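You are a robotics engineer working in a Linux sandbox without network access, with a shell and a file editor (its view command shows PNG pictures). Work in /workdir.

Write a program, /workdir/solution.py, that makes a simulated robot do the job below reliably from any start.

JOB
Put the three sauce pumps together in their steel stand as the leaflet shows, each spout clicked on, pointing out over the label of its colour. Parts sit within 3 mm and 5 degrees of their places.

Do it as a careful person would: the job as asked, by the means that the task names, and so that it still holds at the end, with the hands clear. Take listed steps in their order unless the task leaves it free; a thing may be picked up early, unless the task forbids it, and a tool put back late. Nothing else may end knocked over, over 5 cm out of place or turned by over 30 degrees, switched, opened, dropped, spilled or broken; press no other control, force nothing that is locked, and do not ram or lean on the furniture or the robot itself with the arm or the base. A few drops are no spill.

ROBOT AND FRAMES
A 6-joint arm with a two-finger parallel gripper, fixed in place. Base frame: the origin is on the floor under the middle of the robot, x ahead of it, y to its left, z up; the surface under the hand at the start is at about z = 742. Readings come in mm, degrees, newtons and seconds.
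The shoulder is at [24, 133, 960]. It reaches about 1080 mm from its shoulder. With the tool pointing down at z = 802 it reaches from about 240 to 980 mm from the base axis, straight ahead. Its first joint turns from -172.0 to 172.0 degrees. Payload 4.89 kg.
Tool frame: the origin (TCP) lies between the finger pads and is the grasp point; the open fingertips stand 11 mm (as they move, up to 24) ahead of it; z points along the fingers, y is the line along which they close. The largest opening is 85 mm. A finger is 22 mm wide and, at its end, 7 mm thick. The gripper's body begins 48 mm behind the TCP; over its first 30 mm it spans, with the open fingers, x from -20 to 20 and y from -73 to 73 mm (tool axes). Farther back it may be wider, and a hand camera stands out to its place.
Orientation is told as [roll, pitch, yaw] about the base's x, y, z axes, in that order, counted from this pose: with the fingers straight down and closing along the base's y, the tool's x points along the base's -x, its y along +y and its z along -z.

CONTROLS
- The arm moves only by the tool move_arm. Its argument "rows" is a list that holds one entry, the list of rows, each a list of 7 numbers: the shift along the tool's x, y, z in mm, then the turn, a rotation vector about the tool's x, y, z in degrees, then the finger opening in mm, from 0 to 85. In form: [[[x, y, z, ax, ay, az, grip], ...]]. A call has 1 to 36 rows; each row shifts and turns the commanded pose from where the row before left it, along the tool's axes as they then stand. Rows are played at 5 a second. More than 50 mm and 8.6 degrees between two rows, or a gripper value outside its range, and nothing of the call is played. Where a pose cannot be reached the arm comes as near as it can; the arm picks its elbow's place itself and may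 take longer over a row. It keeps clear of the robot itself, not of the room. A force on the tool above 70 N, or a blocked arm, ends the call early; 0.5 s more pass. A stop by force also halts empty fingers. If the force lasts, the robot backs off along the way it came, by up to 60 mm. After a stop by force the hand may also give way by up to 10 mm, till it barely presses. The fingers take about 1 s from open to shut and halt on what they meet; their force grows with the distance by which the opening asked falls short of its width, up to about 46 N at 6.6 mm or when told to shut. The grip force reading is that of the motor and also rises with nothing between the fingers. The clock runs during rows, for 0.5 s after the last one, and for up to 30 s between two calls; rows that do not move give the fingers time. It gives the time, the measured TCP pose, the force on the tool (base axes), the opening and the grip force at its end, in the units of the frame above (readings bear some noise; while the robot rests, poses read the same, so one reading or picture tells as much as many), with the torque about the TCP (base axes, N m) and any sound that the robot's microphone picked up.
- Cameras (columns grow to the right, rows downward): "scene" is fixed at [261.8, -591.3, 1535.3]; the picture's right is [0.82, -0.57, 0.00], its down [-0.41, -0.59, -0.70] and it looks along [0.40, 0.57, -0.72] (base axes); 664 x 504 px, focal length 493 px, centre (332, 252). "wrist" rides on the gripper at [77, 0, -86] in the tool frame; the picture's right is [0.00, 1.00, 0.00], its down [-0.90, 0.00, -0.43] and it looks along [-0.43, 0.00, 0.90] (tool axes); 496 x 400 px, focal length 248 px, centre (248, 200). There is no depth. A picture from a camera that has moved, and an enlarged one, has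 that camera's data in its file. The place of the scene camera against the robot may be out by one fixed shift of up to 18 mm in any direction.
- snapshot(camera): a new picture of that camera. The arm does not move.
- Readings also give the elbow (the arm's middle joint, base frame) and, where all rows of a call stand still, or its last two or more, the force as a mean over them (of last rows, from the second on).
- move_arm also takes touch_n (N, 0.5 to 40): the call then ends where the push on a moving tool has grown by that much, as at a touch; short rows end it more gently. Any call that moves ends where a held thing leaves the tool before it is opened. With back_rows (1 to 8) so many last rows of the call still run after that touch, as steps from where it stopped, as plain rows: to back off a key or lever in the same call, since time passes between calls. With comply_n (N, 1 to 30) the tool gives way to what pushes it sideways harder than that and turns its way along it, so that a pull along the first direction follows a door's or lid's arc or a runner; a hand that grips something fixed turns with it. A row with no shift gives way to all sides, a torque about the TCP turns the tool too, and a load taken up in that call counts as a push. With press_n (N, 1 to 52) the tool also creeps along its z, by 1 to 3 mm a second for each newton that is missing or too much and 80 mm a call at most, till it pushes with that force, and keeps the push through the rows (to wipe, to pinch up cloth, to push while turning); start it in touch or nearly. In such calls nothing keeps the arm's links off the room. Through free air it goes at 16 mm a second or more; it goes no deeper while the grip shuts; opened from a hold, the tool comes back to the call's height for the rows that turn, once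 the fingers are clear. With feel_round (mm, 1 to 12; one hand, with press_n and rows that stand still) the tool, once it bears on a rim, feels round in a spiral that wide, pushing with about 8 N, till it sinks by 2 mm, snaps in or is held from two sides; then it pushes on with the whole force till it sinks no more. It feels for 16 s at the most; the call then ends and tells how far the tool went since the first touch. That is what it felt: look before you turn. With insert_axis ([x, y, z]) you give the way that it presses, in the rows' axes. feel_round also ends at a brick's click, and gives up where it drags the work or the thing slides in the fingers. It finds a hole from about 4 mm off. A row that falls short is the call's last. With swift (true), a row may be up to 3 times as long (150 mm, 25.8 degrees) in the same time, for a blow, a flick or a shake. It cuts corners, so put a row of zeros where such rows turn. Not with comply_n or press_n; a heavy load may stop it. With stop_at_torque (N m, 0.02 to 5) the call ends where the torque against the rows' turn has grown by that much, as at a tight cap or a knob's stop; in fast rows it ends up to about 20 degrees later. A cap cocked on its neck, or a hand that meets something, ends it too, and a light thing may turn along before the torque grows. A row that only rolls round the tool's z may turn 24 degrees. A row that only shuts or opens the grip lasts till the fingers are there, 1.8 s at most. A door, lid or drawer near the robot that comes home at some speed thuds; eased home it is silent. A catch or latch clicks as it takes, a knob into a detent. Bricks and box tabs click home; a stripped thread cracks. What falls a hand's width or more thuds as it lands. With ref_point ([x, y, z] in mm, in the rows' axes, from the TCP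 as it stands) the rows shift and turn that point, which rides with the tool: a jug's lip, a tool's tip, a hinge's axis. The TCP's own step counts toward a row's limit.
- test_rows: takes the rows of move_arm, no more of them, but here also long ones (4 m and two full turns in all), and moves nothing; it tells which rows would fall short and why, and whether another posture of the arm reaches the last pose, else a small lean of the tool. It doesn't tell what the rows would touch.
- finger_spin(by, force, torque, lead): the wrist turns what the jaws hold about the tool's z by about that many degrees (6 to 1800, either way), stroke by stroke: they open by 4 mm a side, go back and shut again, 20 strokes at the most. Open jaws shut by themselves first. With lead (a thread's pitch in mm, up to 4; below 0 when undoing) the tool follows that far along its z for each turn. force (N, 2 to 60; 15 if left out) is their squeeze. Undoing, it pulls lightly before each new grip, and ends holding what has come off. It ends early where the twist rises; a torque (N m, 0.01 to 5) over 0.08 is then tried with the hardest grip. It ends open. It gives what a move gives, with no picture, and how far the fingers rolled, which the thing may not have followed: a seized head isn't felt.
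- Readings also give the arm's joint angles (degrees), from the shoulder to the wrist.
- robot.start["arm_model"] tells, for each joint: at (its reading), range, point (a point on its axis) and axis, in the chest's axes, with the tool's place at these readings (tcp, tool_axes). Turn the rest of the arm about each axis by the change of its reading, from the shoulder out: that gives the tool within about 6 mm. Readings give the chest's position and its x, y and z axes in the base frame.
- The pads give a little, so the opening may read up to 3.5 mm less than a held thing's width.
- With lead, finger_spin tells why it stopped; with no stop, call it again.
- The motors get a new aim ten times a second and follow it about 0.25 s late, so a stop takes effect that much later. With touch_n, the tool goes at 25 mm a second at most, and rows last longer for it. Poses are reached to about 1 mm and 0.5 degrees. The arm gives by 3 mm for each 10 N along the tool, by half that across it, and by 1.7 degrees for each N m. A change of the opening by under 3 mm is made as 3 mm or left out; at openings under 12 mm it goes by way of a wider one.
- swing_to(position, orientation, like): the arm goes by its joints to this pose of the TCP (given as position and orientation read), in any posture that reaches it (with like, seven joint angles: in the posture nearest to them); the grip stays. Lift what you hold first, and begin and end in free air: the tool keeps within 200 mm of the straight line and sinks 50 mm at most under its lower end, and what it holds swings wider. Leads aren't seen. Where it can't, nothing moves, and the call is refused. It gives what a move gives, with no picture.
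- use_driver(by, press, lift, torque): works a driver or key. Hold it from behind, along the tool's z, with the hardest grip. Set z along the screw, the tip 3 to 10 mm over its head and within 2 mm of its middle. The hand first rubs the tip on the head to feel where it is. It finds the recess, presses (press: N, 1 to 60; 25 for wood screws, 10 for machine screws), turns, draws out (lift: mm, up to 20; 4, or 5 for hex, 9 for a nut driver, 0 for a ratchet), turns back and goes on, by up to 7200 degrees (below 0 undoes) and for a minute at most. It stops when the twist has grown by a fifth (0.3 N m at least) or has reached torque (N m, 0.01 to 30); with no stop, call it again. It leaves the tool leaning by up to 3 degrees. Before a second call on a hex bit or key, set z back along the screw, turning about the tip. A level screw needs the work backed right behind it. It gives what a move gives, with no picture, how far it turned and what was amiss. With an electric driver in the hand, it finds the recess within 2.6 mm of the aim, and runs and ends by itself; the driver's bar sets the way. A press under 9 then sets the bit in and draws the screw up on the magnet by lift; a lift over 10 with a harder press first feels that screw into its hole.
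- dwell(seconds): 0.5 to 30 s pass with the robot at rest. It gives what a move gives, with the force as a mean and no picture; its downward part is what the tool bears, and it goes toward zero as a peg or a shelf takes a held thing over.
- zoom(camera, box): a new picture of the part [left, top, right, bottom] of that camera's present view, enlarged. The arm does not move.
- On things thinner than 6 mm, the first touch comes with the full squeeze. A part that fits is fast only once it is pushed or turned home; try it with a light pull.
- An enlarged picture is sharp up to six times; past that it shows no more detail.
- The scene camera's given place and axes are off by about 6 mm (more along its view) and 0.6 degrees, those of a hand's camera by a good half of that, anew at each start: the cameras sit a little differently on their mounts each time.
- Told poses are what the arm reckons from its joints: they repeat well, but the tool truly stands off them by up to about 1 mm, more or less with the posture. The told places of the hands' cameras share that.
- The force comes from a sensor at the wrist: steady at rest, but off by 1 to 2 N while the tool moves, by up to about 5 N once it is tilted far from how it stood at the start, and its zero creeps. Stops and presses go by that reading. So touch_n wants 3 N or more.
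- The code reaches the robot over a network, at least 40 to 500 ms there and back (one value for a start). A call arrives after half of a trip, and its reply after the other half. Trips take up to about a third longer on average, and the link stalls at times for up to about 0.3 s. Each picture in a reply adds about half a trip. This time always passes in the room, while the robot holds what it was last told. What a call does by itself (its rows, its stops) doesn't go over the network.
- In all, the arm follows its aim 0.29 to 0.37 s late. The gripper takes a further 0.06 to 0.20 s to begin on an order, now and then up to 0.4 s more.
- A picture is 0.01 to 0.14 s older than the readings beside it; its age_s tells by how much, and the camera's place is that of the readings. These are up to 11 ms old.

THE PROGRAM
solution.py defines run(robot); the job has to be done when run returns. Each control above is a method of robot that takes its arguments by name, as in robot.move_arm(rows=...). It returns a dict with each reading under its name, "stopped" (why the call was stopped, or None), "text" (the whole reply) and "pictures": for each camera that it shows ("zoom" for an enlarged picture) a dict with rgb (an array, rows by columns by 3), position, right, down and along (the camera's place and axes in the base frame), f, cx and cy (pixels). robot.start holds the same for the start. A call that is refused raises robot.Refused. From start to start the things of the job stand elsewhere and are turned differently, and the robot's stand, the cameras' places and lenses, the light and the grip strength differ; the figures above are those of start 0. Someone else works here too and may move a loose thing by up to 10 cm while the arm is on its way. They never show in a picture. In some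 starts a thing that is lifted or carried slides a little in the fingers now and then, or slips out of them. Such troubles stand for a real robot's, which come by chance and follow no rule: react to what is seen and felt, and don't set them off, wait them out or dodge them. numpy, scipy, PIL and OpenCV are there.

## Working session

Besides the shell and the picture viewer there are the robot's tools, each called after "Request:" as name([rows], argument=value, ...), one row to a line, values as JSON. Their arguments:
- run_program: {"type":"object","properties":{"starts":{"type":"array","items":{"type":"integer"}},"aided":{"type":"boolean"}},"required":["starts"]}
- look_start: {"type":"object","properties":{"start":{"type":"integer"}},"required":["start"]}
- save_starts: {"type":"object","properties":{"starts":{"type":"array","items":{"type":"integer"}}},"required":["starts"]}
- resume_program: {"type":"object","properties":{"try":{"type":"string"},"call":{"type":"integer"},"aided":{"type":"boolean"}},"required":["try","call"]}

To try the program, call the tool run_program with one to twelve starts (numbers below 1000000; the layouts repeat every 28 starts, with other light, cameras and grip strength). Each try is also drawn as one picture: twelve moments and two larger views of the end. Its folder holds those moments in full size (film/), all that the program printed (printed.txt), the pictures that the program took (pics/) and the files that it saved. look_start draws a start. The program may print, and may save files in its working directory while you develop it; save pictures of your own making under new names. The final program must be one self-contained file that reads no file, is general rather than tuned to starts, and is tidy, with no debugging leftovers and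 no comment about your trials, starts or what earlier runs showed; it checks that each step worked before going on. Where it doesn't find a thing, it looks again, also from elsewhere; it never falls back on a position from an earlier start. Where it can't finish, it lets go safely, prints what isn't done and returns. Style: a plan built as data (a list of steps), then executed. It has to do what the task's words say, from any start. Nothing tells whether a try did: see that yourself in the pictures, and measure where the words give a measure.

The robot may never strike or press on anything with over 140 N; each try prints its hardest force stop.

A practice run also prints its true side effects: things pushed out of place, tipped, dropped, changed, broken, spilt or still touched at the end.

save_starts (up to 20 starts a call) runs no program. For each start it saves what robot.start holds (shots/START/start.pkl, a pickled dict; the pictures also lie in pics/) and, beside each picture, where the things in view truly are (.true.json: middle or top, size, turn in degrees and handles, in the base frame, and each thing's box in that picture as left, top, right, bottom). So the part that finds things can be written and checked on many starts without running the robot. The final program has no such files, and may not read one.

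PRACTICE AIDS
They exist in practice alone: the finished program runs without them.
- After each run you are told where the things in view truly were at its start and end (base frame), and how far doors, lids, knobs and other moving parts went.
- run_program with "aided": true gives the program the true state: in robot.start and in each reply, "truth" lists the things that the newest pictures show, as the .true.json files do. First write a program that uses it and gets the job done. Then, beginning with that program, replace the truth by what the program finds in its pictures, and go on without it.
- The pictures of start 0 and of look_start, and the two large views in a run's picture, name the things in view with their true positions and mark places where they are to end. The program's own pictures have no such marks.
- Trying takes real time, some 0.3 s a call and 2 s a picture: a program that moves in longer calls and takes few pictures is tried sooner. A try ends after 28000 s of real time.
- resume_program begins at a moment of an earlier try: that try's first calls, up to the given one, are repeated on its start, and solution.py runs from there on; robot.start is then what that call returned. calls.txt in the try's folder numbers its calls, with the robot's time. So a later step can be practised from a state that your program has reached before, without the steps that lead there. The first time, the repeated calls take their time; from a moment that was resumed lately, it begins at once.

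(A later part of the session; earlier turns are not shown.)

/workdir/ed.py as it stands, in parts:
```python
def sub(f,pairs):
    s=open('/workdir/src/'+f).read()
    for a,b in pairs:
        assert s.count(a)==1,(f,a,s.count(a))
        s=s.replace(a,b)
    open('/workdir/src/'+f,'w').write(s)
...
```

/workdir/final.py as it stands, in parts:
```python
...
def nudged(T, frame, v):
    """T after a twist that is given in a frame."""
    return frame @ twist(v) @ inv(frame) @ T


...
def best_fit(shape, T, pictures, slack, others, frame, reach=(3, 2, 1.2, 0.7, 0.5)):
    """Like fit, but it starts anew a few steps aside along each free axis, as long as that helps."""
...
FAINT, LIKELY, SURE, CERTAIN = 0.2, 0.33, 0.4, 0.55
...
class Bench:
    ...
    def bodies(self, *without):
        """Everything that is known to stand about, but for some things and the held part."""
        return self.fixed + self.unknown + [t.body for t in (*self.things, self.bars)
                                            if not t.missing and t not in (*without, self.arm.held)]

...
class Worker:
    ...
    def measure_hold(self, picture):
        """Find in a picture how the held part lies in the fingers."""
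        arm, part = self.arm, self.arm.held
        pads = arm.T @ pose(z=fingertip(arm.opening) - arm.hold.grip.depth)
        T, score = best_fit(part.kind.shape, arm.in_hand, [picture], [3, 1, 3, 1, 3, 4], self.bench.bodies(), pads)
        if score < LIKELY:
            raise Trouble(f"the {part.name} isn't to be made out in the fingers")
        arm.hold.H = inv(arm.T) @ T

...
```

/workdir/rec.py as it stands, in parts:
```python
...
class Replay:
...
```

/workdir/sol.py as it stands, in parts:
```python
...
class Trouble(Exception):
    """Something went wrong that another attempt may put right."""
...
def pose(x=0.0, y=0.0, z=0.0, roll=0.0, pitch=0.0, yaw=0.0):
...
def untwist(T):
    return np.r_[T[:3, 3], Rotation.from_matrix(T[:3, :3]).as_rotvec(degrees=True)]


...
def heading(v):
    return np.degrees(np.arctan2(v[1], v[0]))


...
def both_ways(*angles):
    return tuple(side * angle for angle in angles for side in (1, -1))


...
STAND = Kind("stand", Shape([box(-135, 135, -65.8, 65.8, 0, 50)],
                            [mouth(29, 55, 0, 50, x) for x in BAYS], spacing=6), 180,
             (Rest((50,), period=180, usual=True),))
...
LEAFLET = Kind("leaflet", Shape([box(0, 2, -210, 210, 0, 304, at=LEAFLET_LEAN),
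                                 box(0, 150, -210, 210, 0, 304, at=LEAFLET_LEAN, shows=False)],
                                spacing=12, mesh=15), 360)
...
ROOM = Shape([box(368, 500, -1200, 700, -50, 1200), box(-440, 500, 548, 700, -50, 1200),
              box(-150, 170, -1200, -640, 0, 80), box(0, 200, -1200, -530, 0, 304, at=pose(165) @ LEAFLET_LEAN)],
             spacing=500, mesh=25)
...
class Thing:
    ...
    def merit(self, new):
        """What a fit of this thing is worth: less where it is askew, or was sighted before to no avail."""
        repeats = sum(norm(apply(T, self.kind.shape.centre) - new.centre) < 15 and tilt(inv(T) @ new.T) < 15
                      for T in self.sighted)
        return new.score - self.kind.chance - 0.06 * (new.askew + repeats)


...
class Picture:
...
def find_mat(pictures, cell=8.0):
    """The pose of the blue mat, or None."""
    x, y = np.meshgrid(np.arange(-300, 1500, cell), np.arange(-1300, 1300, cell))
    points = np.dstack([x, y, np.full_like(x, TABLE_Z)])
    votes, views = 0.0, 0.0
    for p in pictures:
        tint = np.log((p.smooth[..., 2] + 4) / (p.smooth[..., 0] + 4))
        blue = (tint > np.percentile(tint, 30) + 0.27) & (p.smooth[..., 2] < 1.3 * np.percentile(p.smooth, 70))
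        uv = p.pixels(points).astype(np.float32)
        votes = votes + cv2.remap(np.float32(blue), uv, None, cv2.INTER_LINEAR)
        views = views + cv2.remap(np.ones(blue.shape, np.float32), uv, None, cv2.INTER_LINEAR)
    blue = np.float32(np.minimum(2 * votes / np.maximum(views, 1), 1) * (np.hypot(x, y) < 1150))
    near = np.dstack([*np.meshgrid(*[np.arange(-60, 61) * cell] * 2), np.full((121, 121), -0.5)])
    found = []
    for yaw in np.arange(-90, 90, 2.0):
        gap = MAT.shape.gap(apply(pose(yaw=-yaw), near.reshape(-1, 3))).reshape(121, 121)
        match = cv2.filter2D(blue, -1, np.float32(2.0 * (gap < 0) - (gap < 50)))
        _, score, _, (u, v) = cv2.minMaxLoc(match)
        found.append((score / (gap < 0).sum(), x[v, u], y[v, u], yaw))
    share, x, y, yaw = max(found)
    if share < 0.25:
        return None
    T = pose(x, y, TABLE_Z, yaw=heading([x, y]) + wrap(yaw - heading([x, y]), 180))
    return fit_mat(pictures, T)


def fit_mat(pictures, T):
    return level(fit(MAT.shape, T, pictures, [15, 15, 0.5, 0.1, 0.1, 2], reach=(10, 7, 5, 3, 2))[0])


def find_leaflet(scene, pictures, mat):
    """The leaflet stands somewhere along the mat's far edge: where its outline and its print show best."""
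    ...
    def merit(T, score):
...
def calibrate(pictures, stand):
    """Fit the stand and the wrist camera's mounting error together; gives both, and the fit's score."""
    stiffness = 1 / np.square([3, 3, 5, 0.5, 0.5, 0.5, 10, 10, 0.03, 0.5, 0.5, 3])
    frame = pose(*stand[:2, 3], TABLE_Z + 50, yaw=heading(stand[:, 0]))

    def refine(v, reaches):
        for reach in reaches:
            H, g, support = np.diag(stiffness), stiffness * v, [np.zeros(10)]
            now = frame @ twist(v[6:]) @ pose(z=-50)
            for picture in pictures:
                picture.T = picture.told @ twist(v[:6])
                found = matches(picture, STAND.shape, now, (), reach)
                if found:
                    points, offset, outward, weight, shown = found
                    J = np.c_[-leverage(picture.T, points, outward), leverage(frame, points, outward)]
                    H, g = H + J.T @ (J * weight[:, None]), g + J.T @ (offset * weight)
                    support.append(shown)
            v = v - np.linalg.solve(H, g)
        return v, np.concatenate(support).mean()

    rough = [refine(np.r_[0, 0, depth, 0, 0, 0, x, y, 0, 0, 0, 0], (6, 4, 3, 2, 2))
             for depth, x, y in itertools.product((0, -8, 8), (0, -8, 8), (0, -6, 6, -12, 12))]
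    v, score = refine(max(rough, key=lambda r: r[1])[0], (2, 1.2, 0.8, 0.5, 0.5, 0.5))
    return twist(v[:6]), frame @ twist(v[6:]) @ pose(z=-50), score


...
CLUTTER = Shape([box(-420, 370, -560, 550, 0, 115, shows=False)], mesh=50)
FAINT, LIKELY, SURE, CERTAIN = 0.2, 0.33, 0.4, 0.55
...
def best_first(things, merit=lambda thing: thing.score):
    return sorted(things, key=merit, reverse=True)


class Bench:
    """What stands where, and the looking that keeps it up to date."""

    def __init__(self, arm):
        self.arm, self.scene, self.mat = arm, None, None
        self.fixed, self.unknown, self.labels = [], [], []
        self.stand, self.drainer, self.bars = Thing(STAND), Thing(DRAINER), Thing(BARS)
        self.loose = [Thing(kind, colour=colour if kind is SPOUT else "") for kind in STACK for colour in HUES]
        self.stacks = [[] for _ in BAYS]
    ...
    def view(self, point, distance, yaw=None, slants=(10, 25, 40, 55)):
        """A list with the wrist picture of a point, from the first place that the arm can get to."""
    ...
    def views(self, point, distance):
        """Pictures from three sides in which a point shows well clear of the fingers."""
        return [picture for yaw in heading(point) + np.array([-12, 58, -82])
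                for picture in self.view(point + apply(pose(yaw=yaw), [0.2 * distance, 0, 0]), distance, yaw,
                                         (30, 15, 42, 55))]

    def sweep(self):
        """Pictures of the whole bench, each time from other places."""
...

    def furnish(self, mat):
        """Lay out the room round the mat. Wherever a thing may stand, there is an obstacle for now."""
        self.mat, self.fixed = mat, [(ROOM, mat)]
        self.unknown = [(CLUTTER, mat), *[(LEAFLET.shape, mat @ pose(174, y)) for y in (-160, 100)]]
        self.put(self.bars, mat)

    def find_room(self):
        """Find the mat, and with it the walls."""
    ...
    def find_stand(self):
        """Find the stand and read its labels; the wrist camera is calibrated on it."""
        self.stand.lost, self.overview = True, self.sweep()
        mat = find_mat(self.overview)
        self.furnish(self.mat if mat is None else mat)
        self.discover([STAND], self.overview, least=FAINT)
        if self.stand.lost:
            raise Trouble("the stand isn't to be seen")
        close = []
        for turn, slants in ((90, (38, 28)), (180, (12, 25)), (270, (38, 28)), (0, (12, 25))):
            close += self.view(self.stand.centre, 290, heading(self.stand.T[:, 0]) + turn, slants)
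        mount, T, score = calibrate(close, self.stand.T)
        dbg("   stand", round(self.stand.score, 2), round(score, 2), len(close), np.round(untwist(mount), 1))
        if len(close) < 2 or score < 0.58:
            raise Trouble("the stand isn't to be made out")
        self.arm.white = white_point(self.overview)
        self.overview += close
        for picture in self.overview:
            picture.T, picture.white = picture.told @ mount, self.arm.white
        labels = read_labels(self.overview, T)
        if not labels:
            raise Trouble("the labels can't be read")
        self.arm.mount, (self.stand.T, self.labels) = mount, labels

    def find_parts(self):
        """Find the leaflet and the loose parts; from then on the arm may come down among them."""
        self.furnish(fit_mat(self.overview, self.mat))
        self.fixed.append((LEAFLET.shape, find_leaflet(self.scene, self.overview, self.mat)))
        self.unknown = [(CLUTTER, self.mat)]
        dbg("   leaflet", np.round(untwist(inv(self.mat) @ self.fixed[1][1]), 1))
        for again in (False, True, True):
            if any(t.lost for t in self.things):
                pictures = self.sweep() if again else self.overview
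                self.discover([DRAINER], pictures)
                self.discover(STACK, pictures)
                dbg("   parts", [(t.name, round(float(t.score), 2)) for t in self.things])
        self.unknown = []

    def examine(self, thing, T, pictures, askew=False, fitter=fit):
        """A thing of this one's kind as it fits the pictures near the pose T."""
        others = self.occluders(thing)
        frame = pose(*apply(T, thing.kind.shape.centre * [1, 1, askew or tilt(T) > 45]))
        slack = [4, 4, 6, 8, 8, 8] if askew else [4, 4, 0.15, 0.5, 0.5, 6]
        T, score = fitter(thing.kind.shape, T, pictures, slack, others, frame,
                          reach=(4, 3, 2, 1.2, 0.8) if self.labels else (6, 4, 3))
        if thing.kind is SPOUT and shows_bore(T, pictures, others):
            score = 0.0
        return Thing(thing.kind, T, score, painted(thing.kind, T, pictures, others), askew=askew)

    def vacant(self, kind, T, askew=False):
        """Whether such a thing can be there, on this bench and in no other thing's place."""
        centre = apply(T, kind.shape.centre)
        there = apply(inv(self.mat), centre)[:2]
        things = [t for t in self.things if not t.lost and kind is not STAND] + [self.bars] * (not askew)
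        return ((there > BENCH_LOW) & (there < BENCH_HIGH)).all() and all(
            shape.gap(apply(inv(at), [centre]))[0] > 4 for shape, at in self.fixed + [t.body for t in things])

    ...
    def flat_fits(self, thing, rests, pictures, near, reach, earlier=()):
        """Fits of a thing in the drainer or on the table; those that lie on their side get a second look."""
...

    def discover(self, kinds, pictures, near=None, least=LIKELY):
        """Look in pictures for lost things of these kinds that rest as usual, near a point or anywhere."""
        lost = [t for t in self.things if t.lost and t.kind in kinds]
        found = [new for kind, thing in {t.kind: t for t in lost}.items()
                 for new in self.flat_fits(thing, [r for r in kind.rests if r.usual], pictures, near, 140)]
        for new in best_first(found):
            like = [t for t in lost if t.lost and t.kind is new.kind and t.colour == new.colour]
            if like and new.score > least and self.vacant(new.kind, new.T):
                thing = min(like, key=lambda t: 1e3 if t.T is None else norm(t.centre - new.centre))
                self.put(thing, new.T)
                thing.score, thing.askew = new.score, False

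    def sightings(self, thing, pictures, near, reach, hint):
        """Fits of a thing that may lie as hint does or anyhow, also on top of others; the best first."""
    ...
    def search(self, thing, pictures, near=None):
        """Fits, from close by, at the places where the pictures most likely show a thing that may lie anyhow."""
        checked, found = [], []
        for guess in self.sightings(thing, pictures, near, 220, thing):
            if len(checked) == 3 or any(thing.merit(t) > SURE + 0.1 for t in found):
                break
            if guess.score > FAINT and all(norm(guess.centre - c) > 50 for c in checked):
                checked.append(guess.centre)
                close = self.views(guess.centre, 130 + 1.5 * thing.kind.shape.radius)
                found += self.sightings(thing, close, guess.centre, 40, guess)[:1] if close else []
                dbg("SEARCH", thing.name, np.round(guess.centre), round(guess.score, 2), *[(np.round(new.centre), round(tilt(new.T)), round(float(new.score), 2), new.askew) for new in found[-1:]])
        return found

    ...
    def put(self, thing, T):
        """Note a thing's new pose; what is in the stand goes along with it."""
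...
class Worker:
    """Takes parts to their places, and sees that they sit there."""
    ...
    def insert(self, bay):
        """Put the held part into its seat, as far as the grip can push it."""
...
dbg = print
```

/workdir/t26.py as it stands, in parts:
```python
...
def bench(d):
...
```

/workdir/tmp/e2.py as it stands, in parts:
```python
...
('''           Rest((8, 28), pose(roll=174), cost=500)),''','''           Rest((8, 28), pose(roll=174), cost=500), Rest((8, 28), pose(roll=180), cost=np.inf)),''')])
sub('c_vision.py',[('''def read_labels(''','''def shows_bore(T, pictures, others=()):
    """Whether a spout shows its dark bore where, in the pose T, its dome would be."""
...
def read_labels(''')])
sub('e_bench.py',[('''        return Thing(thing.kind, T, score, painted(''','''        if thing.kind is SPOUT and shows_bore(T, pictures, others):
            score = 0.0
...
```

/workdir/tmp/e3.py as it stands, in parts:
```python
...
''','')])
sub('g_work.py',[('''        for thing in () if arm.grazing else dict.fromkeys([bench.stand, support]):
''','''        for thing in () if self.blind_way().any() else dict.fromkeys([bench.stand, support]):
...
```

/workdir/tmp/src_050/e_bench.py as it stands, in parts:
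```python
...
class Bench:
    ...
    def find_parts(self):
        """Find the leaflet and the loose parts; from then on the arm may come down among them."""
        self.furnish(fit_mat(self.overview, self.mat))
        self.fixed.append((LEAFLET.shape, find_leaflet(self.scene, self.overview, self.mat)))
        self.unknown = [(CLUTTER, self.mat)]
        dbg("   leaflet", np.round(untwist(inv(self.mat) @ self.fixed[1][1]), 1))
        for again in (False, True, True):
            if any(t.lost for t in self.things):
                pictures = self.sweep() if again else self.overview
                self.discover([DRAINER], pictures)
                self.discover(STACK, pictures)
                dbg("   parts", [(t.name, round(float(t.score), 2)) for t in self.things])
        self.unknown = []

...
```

View /workdir/tmp/a.png

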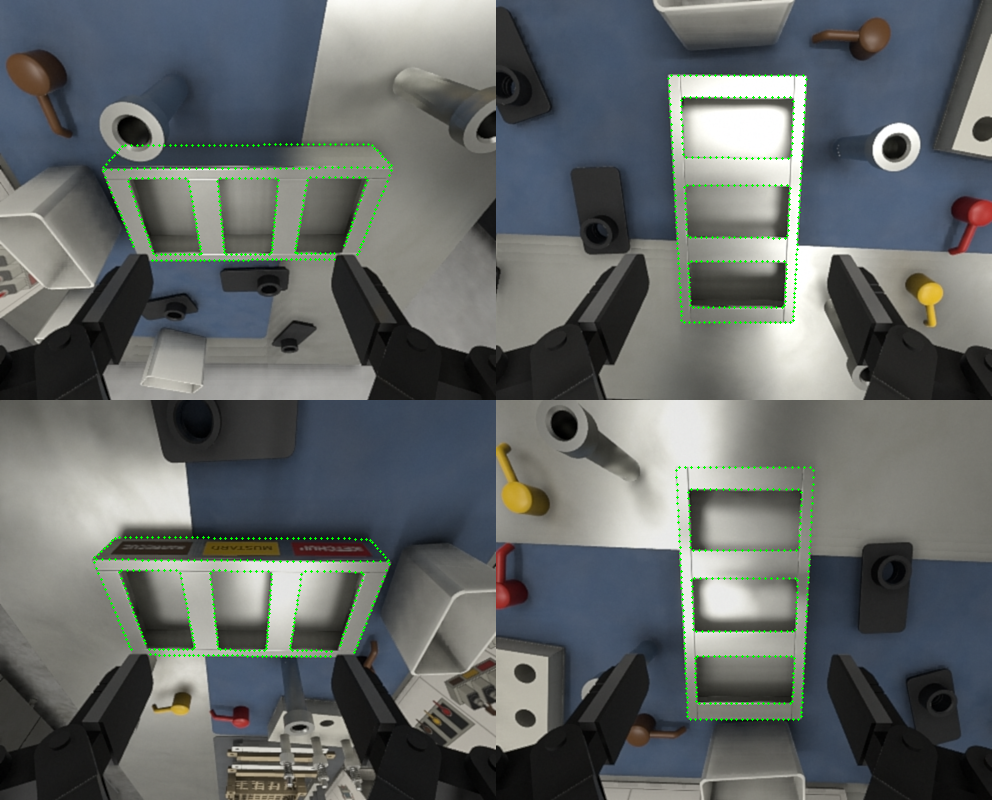

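```bash
cd /workdir; cat > tmp/e4.py <<'E'
import sys; sys.path.insert(0,'/workdir')
from ed import *
sub('c_vision.py',[('''    rough = [refine(np.r_[0, 0, depth, 0, 0, 0, x, y, 0, 0, 0, 0], (6, 4, 3, 2, 2))
             for depth, x, y in itertools.product((0, -8, 8), (0, -8, 8), (0, -6, 6, -12, 12))]
    v, score = refine(max(rough, key=lambda r: r[1])[0], (2, 1.2, 0.8, 0.5, 0.5, 0.5))
''','''    score = 0.0
    for right, down in ((0, 0), *itertools.product(both_ways(3), repeat=2)):
        rough = [refine(np.r_[right, down, depth, 0, 0, 0, x, y, 0, 0, 0, 0], (6, 4, 3, 2, 2))
                 for depth, x, y in itertools.product((0, -8, 8), (0, -8, 8), (0, -6, 6, -12, 12))]
        fine = refine(max(rough, key=lambda r: r[1])[0], (2, 1.2, 0.8, 0.5, 0.5, 0.5))
        if fine[1] >= score:
            v, score = fine
        if score > 0.68:
            break
''')])
sub('e_bench.py',[('''    def furnish(self, mat):
        """Lay out the room round the mat. Wherever a thing may stand, there is an obstacle for now."""
        self.mat, self.fixed = mat, [(ROOM, mat)]
        self.unknown = [(CLUTTER, mat), *[(LEAFLET.shape, mat @ pose(174, y)) for y in (-160, 100)]]
        self.put(self.bars, mat)
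''','''    def furnish(self, mat, leaflet=None):
        """Lay out the room round the mat. Wherever a thing may stand unseen, there is an obstacle for now."""
        leaflets = [mat @ pose(174, y) for y in (-160, 100)] if leaflet is None else [leaflet]
        self.fixed = [(ROOM, mat), *[(LEAFLET.shape, T) for T in leaflets]]
        self.mat, self.unknown = mat, [(CLUTTER, mat)]
        self.put(self.bars, mat)
'''),
('''        self.furnish(fit_mat(self.overview, self.mat))
        self.fixed.append((LEAFLET.shape, find_leaflet(self.scene, self.overview, self.mat)))
        self.unknown = [(CLUTTER, self.mat)]
''','''        mat = fit_mat(self.overview, self.mat)
        self.furnish(mat, find_leaflet(self.scene, self.overview, mat))
'''),
('''        self.discover([STAND], self.overview, least=FAINT)
        if self.stand.lost:
            raise Trouble("the stand isn't to be seen")
        close = []
        for turn, slants in ((90, (38, 28)), (180, (12, 25)), (270, (38, 28)), (0, (12, 25))):
            close += self.view(self.stand.centre, 290, heading(self.stand.T[:, 0]) + turn, slants)
        mount, T, score = calibrate(close, self.stand.T)
        dbg("   stand", round(self.stand.score, 2), round(score, 2), len(close), np.round(untwist(mount), 1))
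        if len(close) < 2 or score < 0.58:
            raise Trouble("the stand isn't to be made out")
''','''        for guess in distinct(best_first(self.flat_fits(self.stand, STAND.rests, self.overview, None, 0))):
            close = []
            for turn, slants in ((90, (38, 28)), (180, (12, 25)), (270, (38, 28)), (0, (12, 25))):
                close += self.view(guess.centre, 290, heading(guess.T[:, 0]) + turn, slants)
            mount, T, score = calibrate(close, guess.T)
            dbg("   stand", round(guess.score, 2), round(score, 2), len(close), np.round(untwist(mount), 1))
            if len(close) > 1 and score > 0.58:
                break
        else:
            raise Trouble("the stand isn't to be seen")
'''),
('''        self.stand.lost, self.overview = True, self.sweep()
''','''        self.overview = self.sweep()
'''),
('''        self.arm.mount, (self.stand.T, self.labels) = mount, labels
''','''        self.put(self.stand, labels[0])
        self.arm.mount, self.labels = mount, labels[1]
'''),
('''    return sorted(things, key=merit, reverse=True)
''','''    return sorted(things, key=merit, reverse=True)


def distinct(fits):
    """The first three of some fits that are worth a look, each at another place."""
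    kept = []
    for new in fits:
        if new.score > FAINT and all(norm(new.centre - t.centre) > 50 for t in kept):
            kept.append(new)
    return kept[:3]
'''),
('''        checked, found = [], []
        for guess in self.sightings(thing, pictures, near, 220, thing):
            if len(checked) == 3 or any(thing.merit(t) > SURE + 0.1 for t in found):
                break
            if guess.score > FAINT and all(norm(guess.centre - c) > 50 for c in checked):
                checked.append(guess.centre)
                close = self.views(guess.centre, 130 + 1.5 * thing.kind.shape.radius)
                found += self.sightings(thing, close, guess.centre, 40, guess)[:1] if close else []
                dbg(''','''        found = []
        for guess in distinct(self.sightings(thing, pictures, near, 220, thing)):
            if not any(thing.merit(t) > SURE + 0.1 for t in found):
                close = self.views(guess.centre, 130 + 1.5 * thing.kind.shape.radius)
                found += self.sightings(thing, close, guess.centre, 40, guess)[:1] if close else []
                dbg('''),
('''    def discover(self, kinds, pictures, near=None, least=LIKELY):''','''    def discover(self, kinds, pictures, near=None, least=LIKELY):''')])
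E
python tmp/e4.py; sh build.sh; awk 'length>120' final.py; grep -n "\.score" final.py | grep -i "thing.score\|stand.score"
cat > t49.py <<'E'
import sys,sol,rec,numpy as np,io,contextlib,time,glob
from sol import *
rng=np.random.default_rng(0)
oc=sol.calibrate
for run in sys.argv[1:]:
    r=rec.Replay(run); w=Worker(r); b=w.bench; b.find_room(); C=[]
    def cal(p,T): C.append((p,T)); return oc(p,T)
    sol.calibrate=cal; t=time.time()
    with contextlib.redirect_stdout(io.StringIO()),contextlib.suppress(Trouble,rec.End): b.find_stand()
    P,T0=C[0]; o=[]
    for k in range(5):
        m,T,s=oc(P,T0@pose(*rng.normal(0,3,2))if k else T0); o.append((round(float(s),2),*np.round(untwist(m)[:3]).astype(int).tolist()))
    print(run[5:],np.round(T0[:2,3]),o,'%.0fs'%(time.time()-t),flush=True)
E
timeout 550 python t49.py runs/050_start15[0-8] runs/049_start14[3-8]
```

```text
997:def best_first(things, merit=lambda thing: thing.score):
1205:                thing.score, thing.askew = new.score, False
050_start150 [687. -28.] [(0.81, -4, 2, 3), (0.81, -4, 2, 3), (0.81, -4, 2, 3), (0.81, -4, 2, 3), (0.81, -4, 2, 3)] 16s
050_start151 [613. -52.] [(0.73, 2, 2, -2), (0.73, 2, 2, -2), (0.73, 2, 2, -2), (0.73, 2, 2, -2), (0.73, 2, 2, -2)] 17s
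050_start152 [614. -89.] [(0.78, -1, 4, -3), (0.78, -1, 4, -3), (0.78, -1, 4, -3), (0.78, -1, 4, -3), (0.78, -1, 4, -3)] 17s
050_start153 [445. -84.] [(0.8, -1, -1, 0), (0.8, -1, -1, 0), (0.8, -1, -1, 0), (0.8, -1, -1, 0), (0.8, -1, -1, 0)] 17s
050_start154 [545. -10.] [(0.71, 1, 1, -6), (0.71, 1, 1, -6), (0.71, 1, 1, -6), (0.71, 1, 1, -6), (0.71, 1, 1, -6)] 10s
050_start155 [ 625. -100.] [(0.8, 2, 1, -3), (0.8, 2, 1, -3), (0.8, 2, 1, -3), (0.8, 2, 1, -3), (0.8, 2, 1, -3)] 17s
050_start156 [614.  -3.] [(0.76, 2, -2, 3), (0.76, 2, -2, 3), (0.76, 2, -2, 3), (0.76, 2, -2, 3), (0.76, 2, -2, 3)] 27s
050_start157 [469.  86.] [(0.76, 1, 4, -3), (0.76, 1, 4, -3), (0.76, 1, 4, -3), (0.76, 1, 4, -3), (0.76, 1, 4, -3)] 17s
050_start158 [ 464. -504.] [(0.79, 1, 0, -2), (0.79, 1, 0, -2), (0.79, 1, 0, -2), (0.79, 1, 0, -2), (0.79, 1, 0, -2)] 16s
049_start143 [495. -25.] [(0.7, -1, 4, -11), (0.7, -1, 4, -11), (0.7, -1, 4, -11), (0.7, -1, 4, -11), (0.7, -1, 4, -11)] 15s
049_start144 [ 607. -100.] [(0.76, 2, -1, 0), (0.76, 2, -1, 0), (0.76, 2, -1, 0), (0.76, 2, -1, 0), (0.76, 2, -1, 0)] 17s
049_start145 [568.   3.] [(0.82, -1, 0, 0), (0.82, -1, 0, 0), (0.82, -1, 0, 0), (0.82, -1, 0, 0), (0.82, -1, 0, 0)] 17s
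049_start146 [537.  32.] [(0.72, 0, 3, -2), (0.72, 0, 3, -2), (0.72, 0, 3, -2), (0.72, 0, 3, -2), (0.72, 0, 3, -2)] 17s
049_start147 [634.  38.] [(0.68, 1, -3, 5), (0.68, 1, -3, 5), (0.68, 1, -3, 5), (0.68, 1, -3, 5), (0.67, 1, -3, 6)] 81s
049_start148 [730. -55.] [(0.77, 1, 0, 1), (0.77, 1, 0, 1), (0.77, 1, 0, 1), (0.77, 1, 0, 1), (0.77, 1, 0, 1)] 17s
```

```bash
cd /workdir; cat > tmp/e5.py <<'E'
import sys; sys.path.insert(0,'/workdir')
from ed import *
sub('e_bench.py',[('''                thing.score, thing.askew = new.score, False
''','''                thing.askew = False
                dbg("  ", thing.name, round(new.score, 2), end="")
'''),
('''                dbg("   parts", [(t.name, round(float(t.score), 2)) for t in self.things])
''','''                dbg("\\n   parts", [t.name for t in self.things if t.lost])
''')])
sub('g_work.py',[('''        T, score = best_fit(part.kind.shape, arm.in_hand, [picture], [3, 1, 3, 1, 3, 4], self.bench.bodies(), pads)
''','''        fits = []
        for swing in (0, *both_ways(15, 30)):
            if not any(score > CERTAIN for _, score in fits):
                fits.append(best_fit(part.kind.shape, nudged(arm.in_hand, pads, [0, 0, 0, 0, swing, 0]), [picture],
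                                     [3, 1, 3, 1, 3, 4], self.bench.bodies(), pads))
        T, score = max(fits, key=lambda f: f[1] + 0.08 * (f is fits[0]))
''')])
E
python tmp/e5.py; sh build.sh; awk 'length>120' final.py; grep -h "^   hand\|^SLID" runs/04[489]*/out.txt runs/050*/out.txt | awk '{for(i=1;i<=NF;i++) if($i ~ /^0\.[0-9]+$/){print int($i*20)/20; break}}' | sort | uniq -c; grep -n "kind.chance\|DRAINED\|CLUTTER" final.py | head; python -m pyflakes final.py 2>&1 | head
```

```text
      1 0.3
      1 0.35
      5 0.4
      1 0.45
      1 0.5
      6 0.55
     32 0.6
    171 0.65
    252 0.7
    207 0.75
    144 0.8
     19 0.85
420:        return new.score - self.kind.chance - 0.06 * (new.askew + repeats)
984:CLUTTER = Shape([box(-420, 370, -560, 550, 0, 115, shows=False)], mesh=50)
987:DRAINED = {BARREL: -31, PLUNGER: 31}
1086:        self.mat, self.unknown = mat, [(CLUTTER, mat)]
1188:        if kind in DRAINED and not self.drainer.lost:
1189:            holes = [self.drainer.T @ pose(DRAINED[kind], y, 4) for y in (-62, 0, 62)]
python3.13: No module named pyflakes
```

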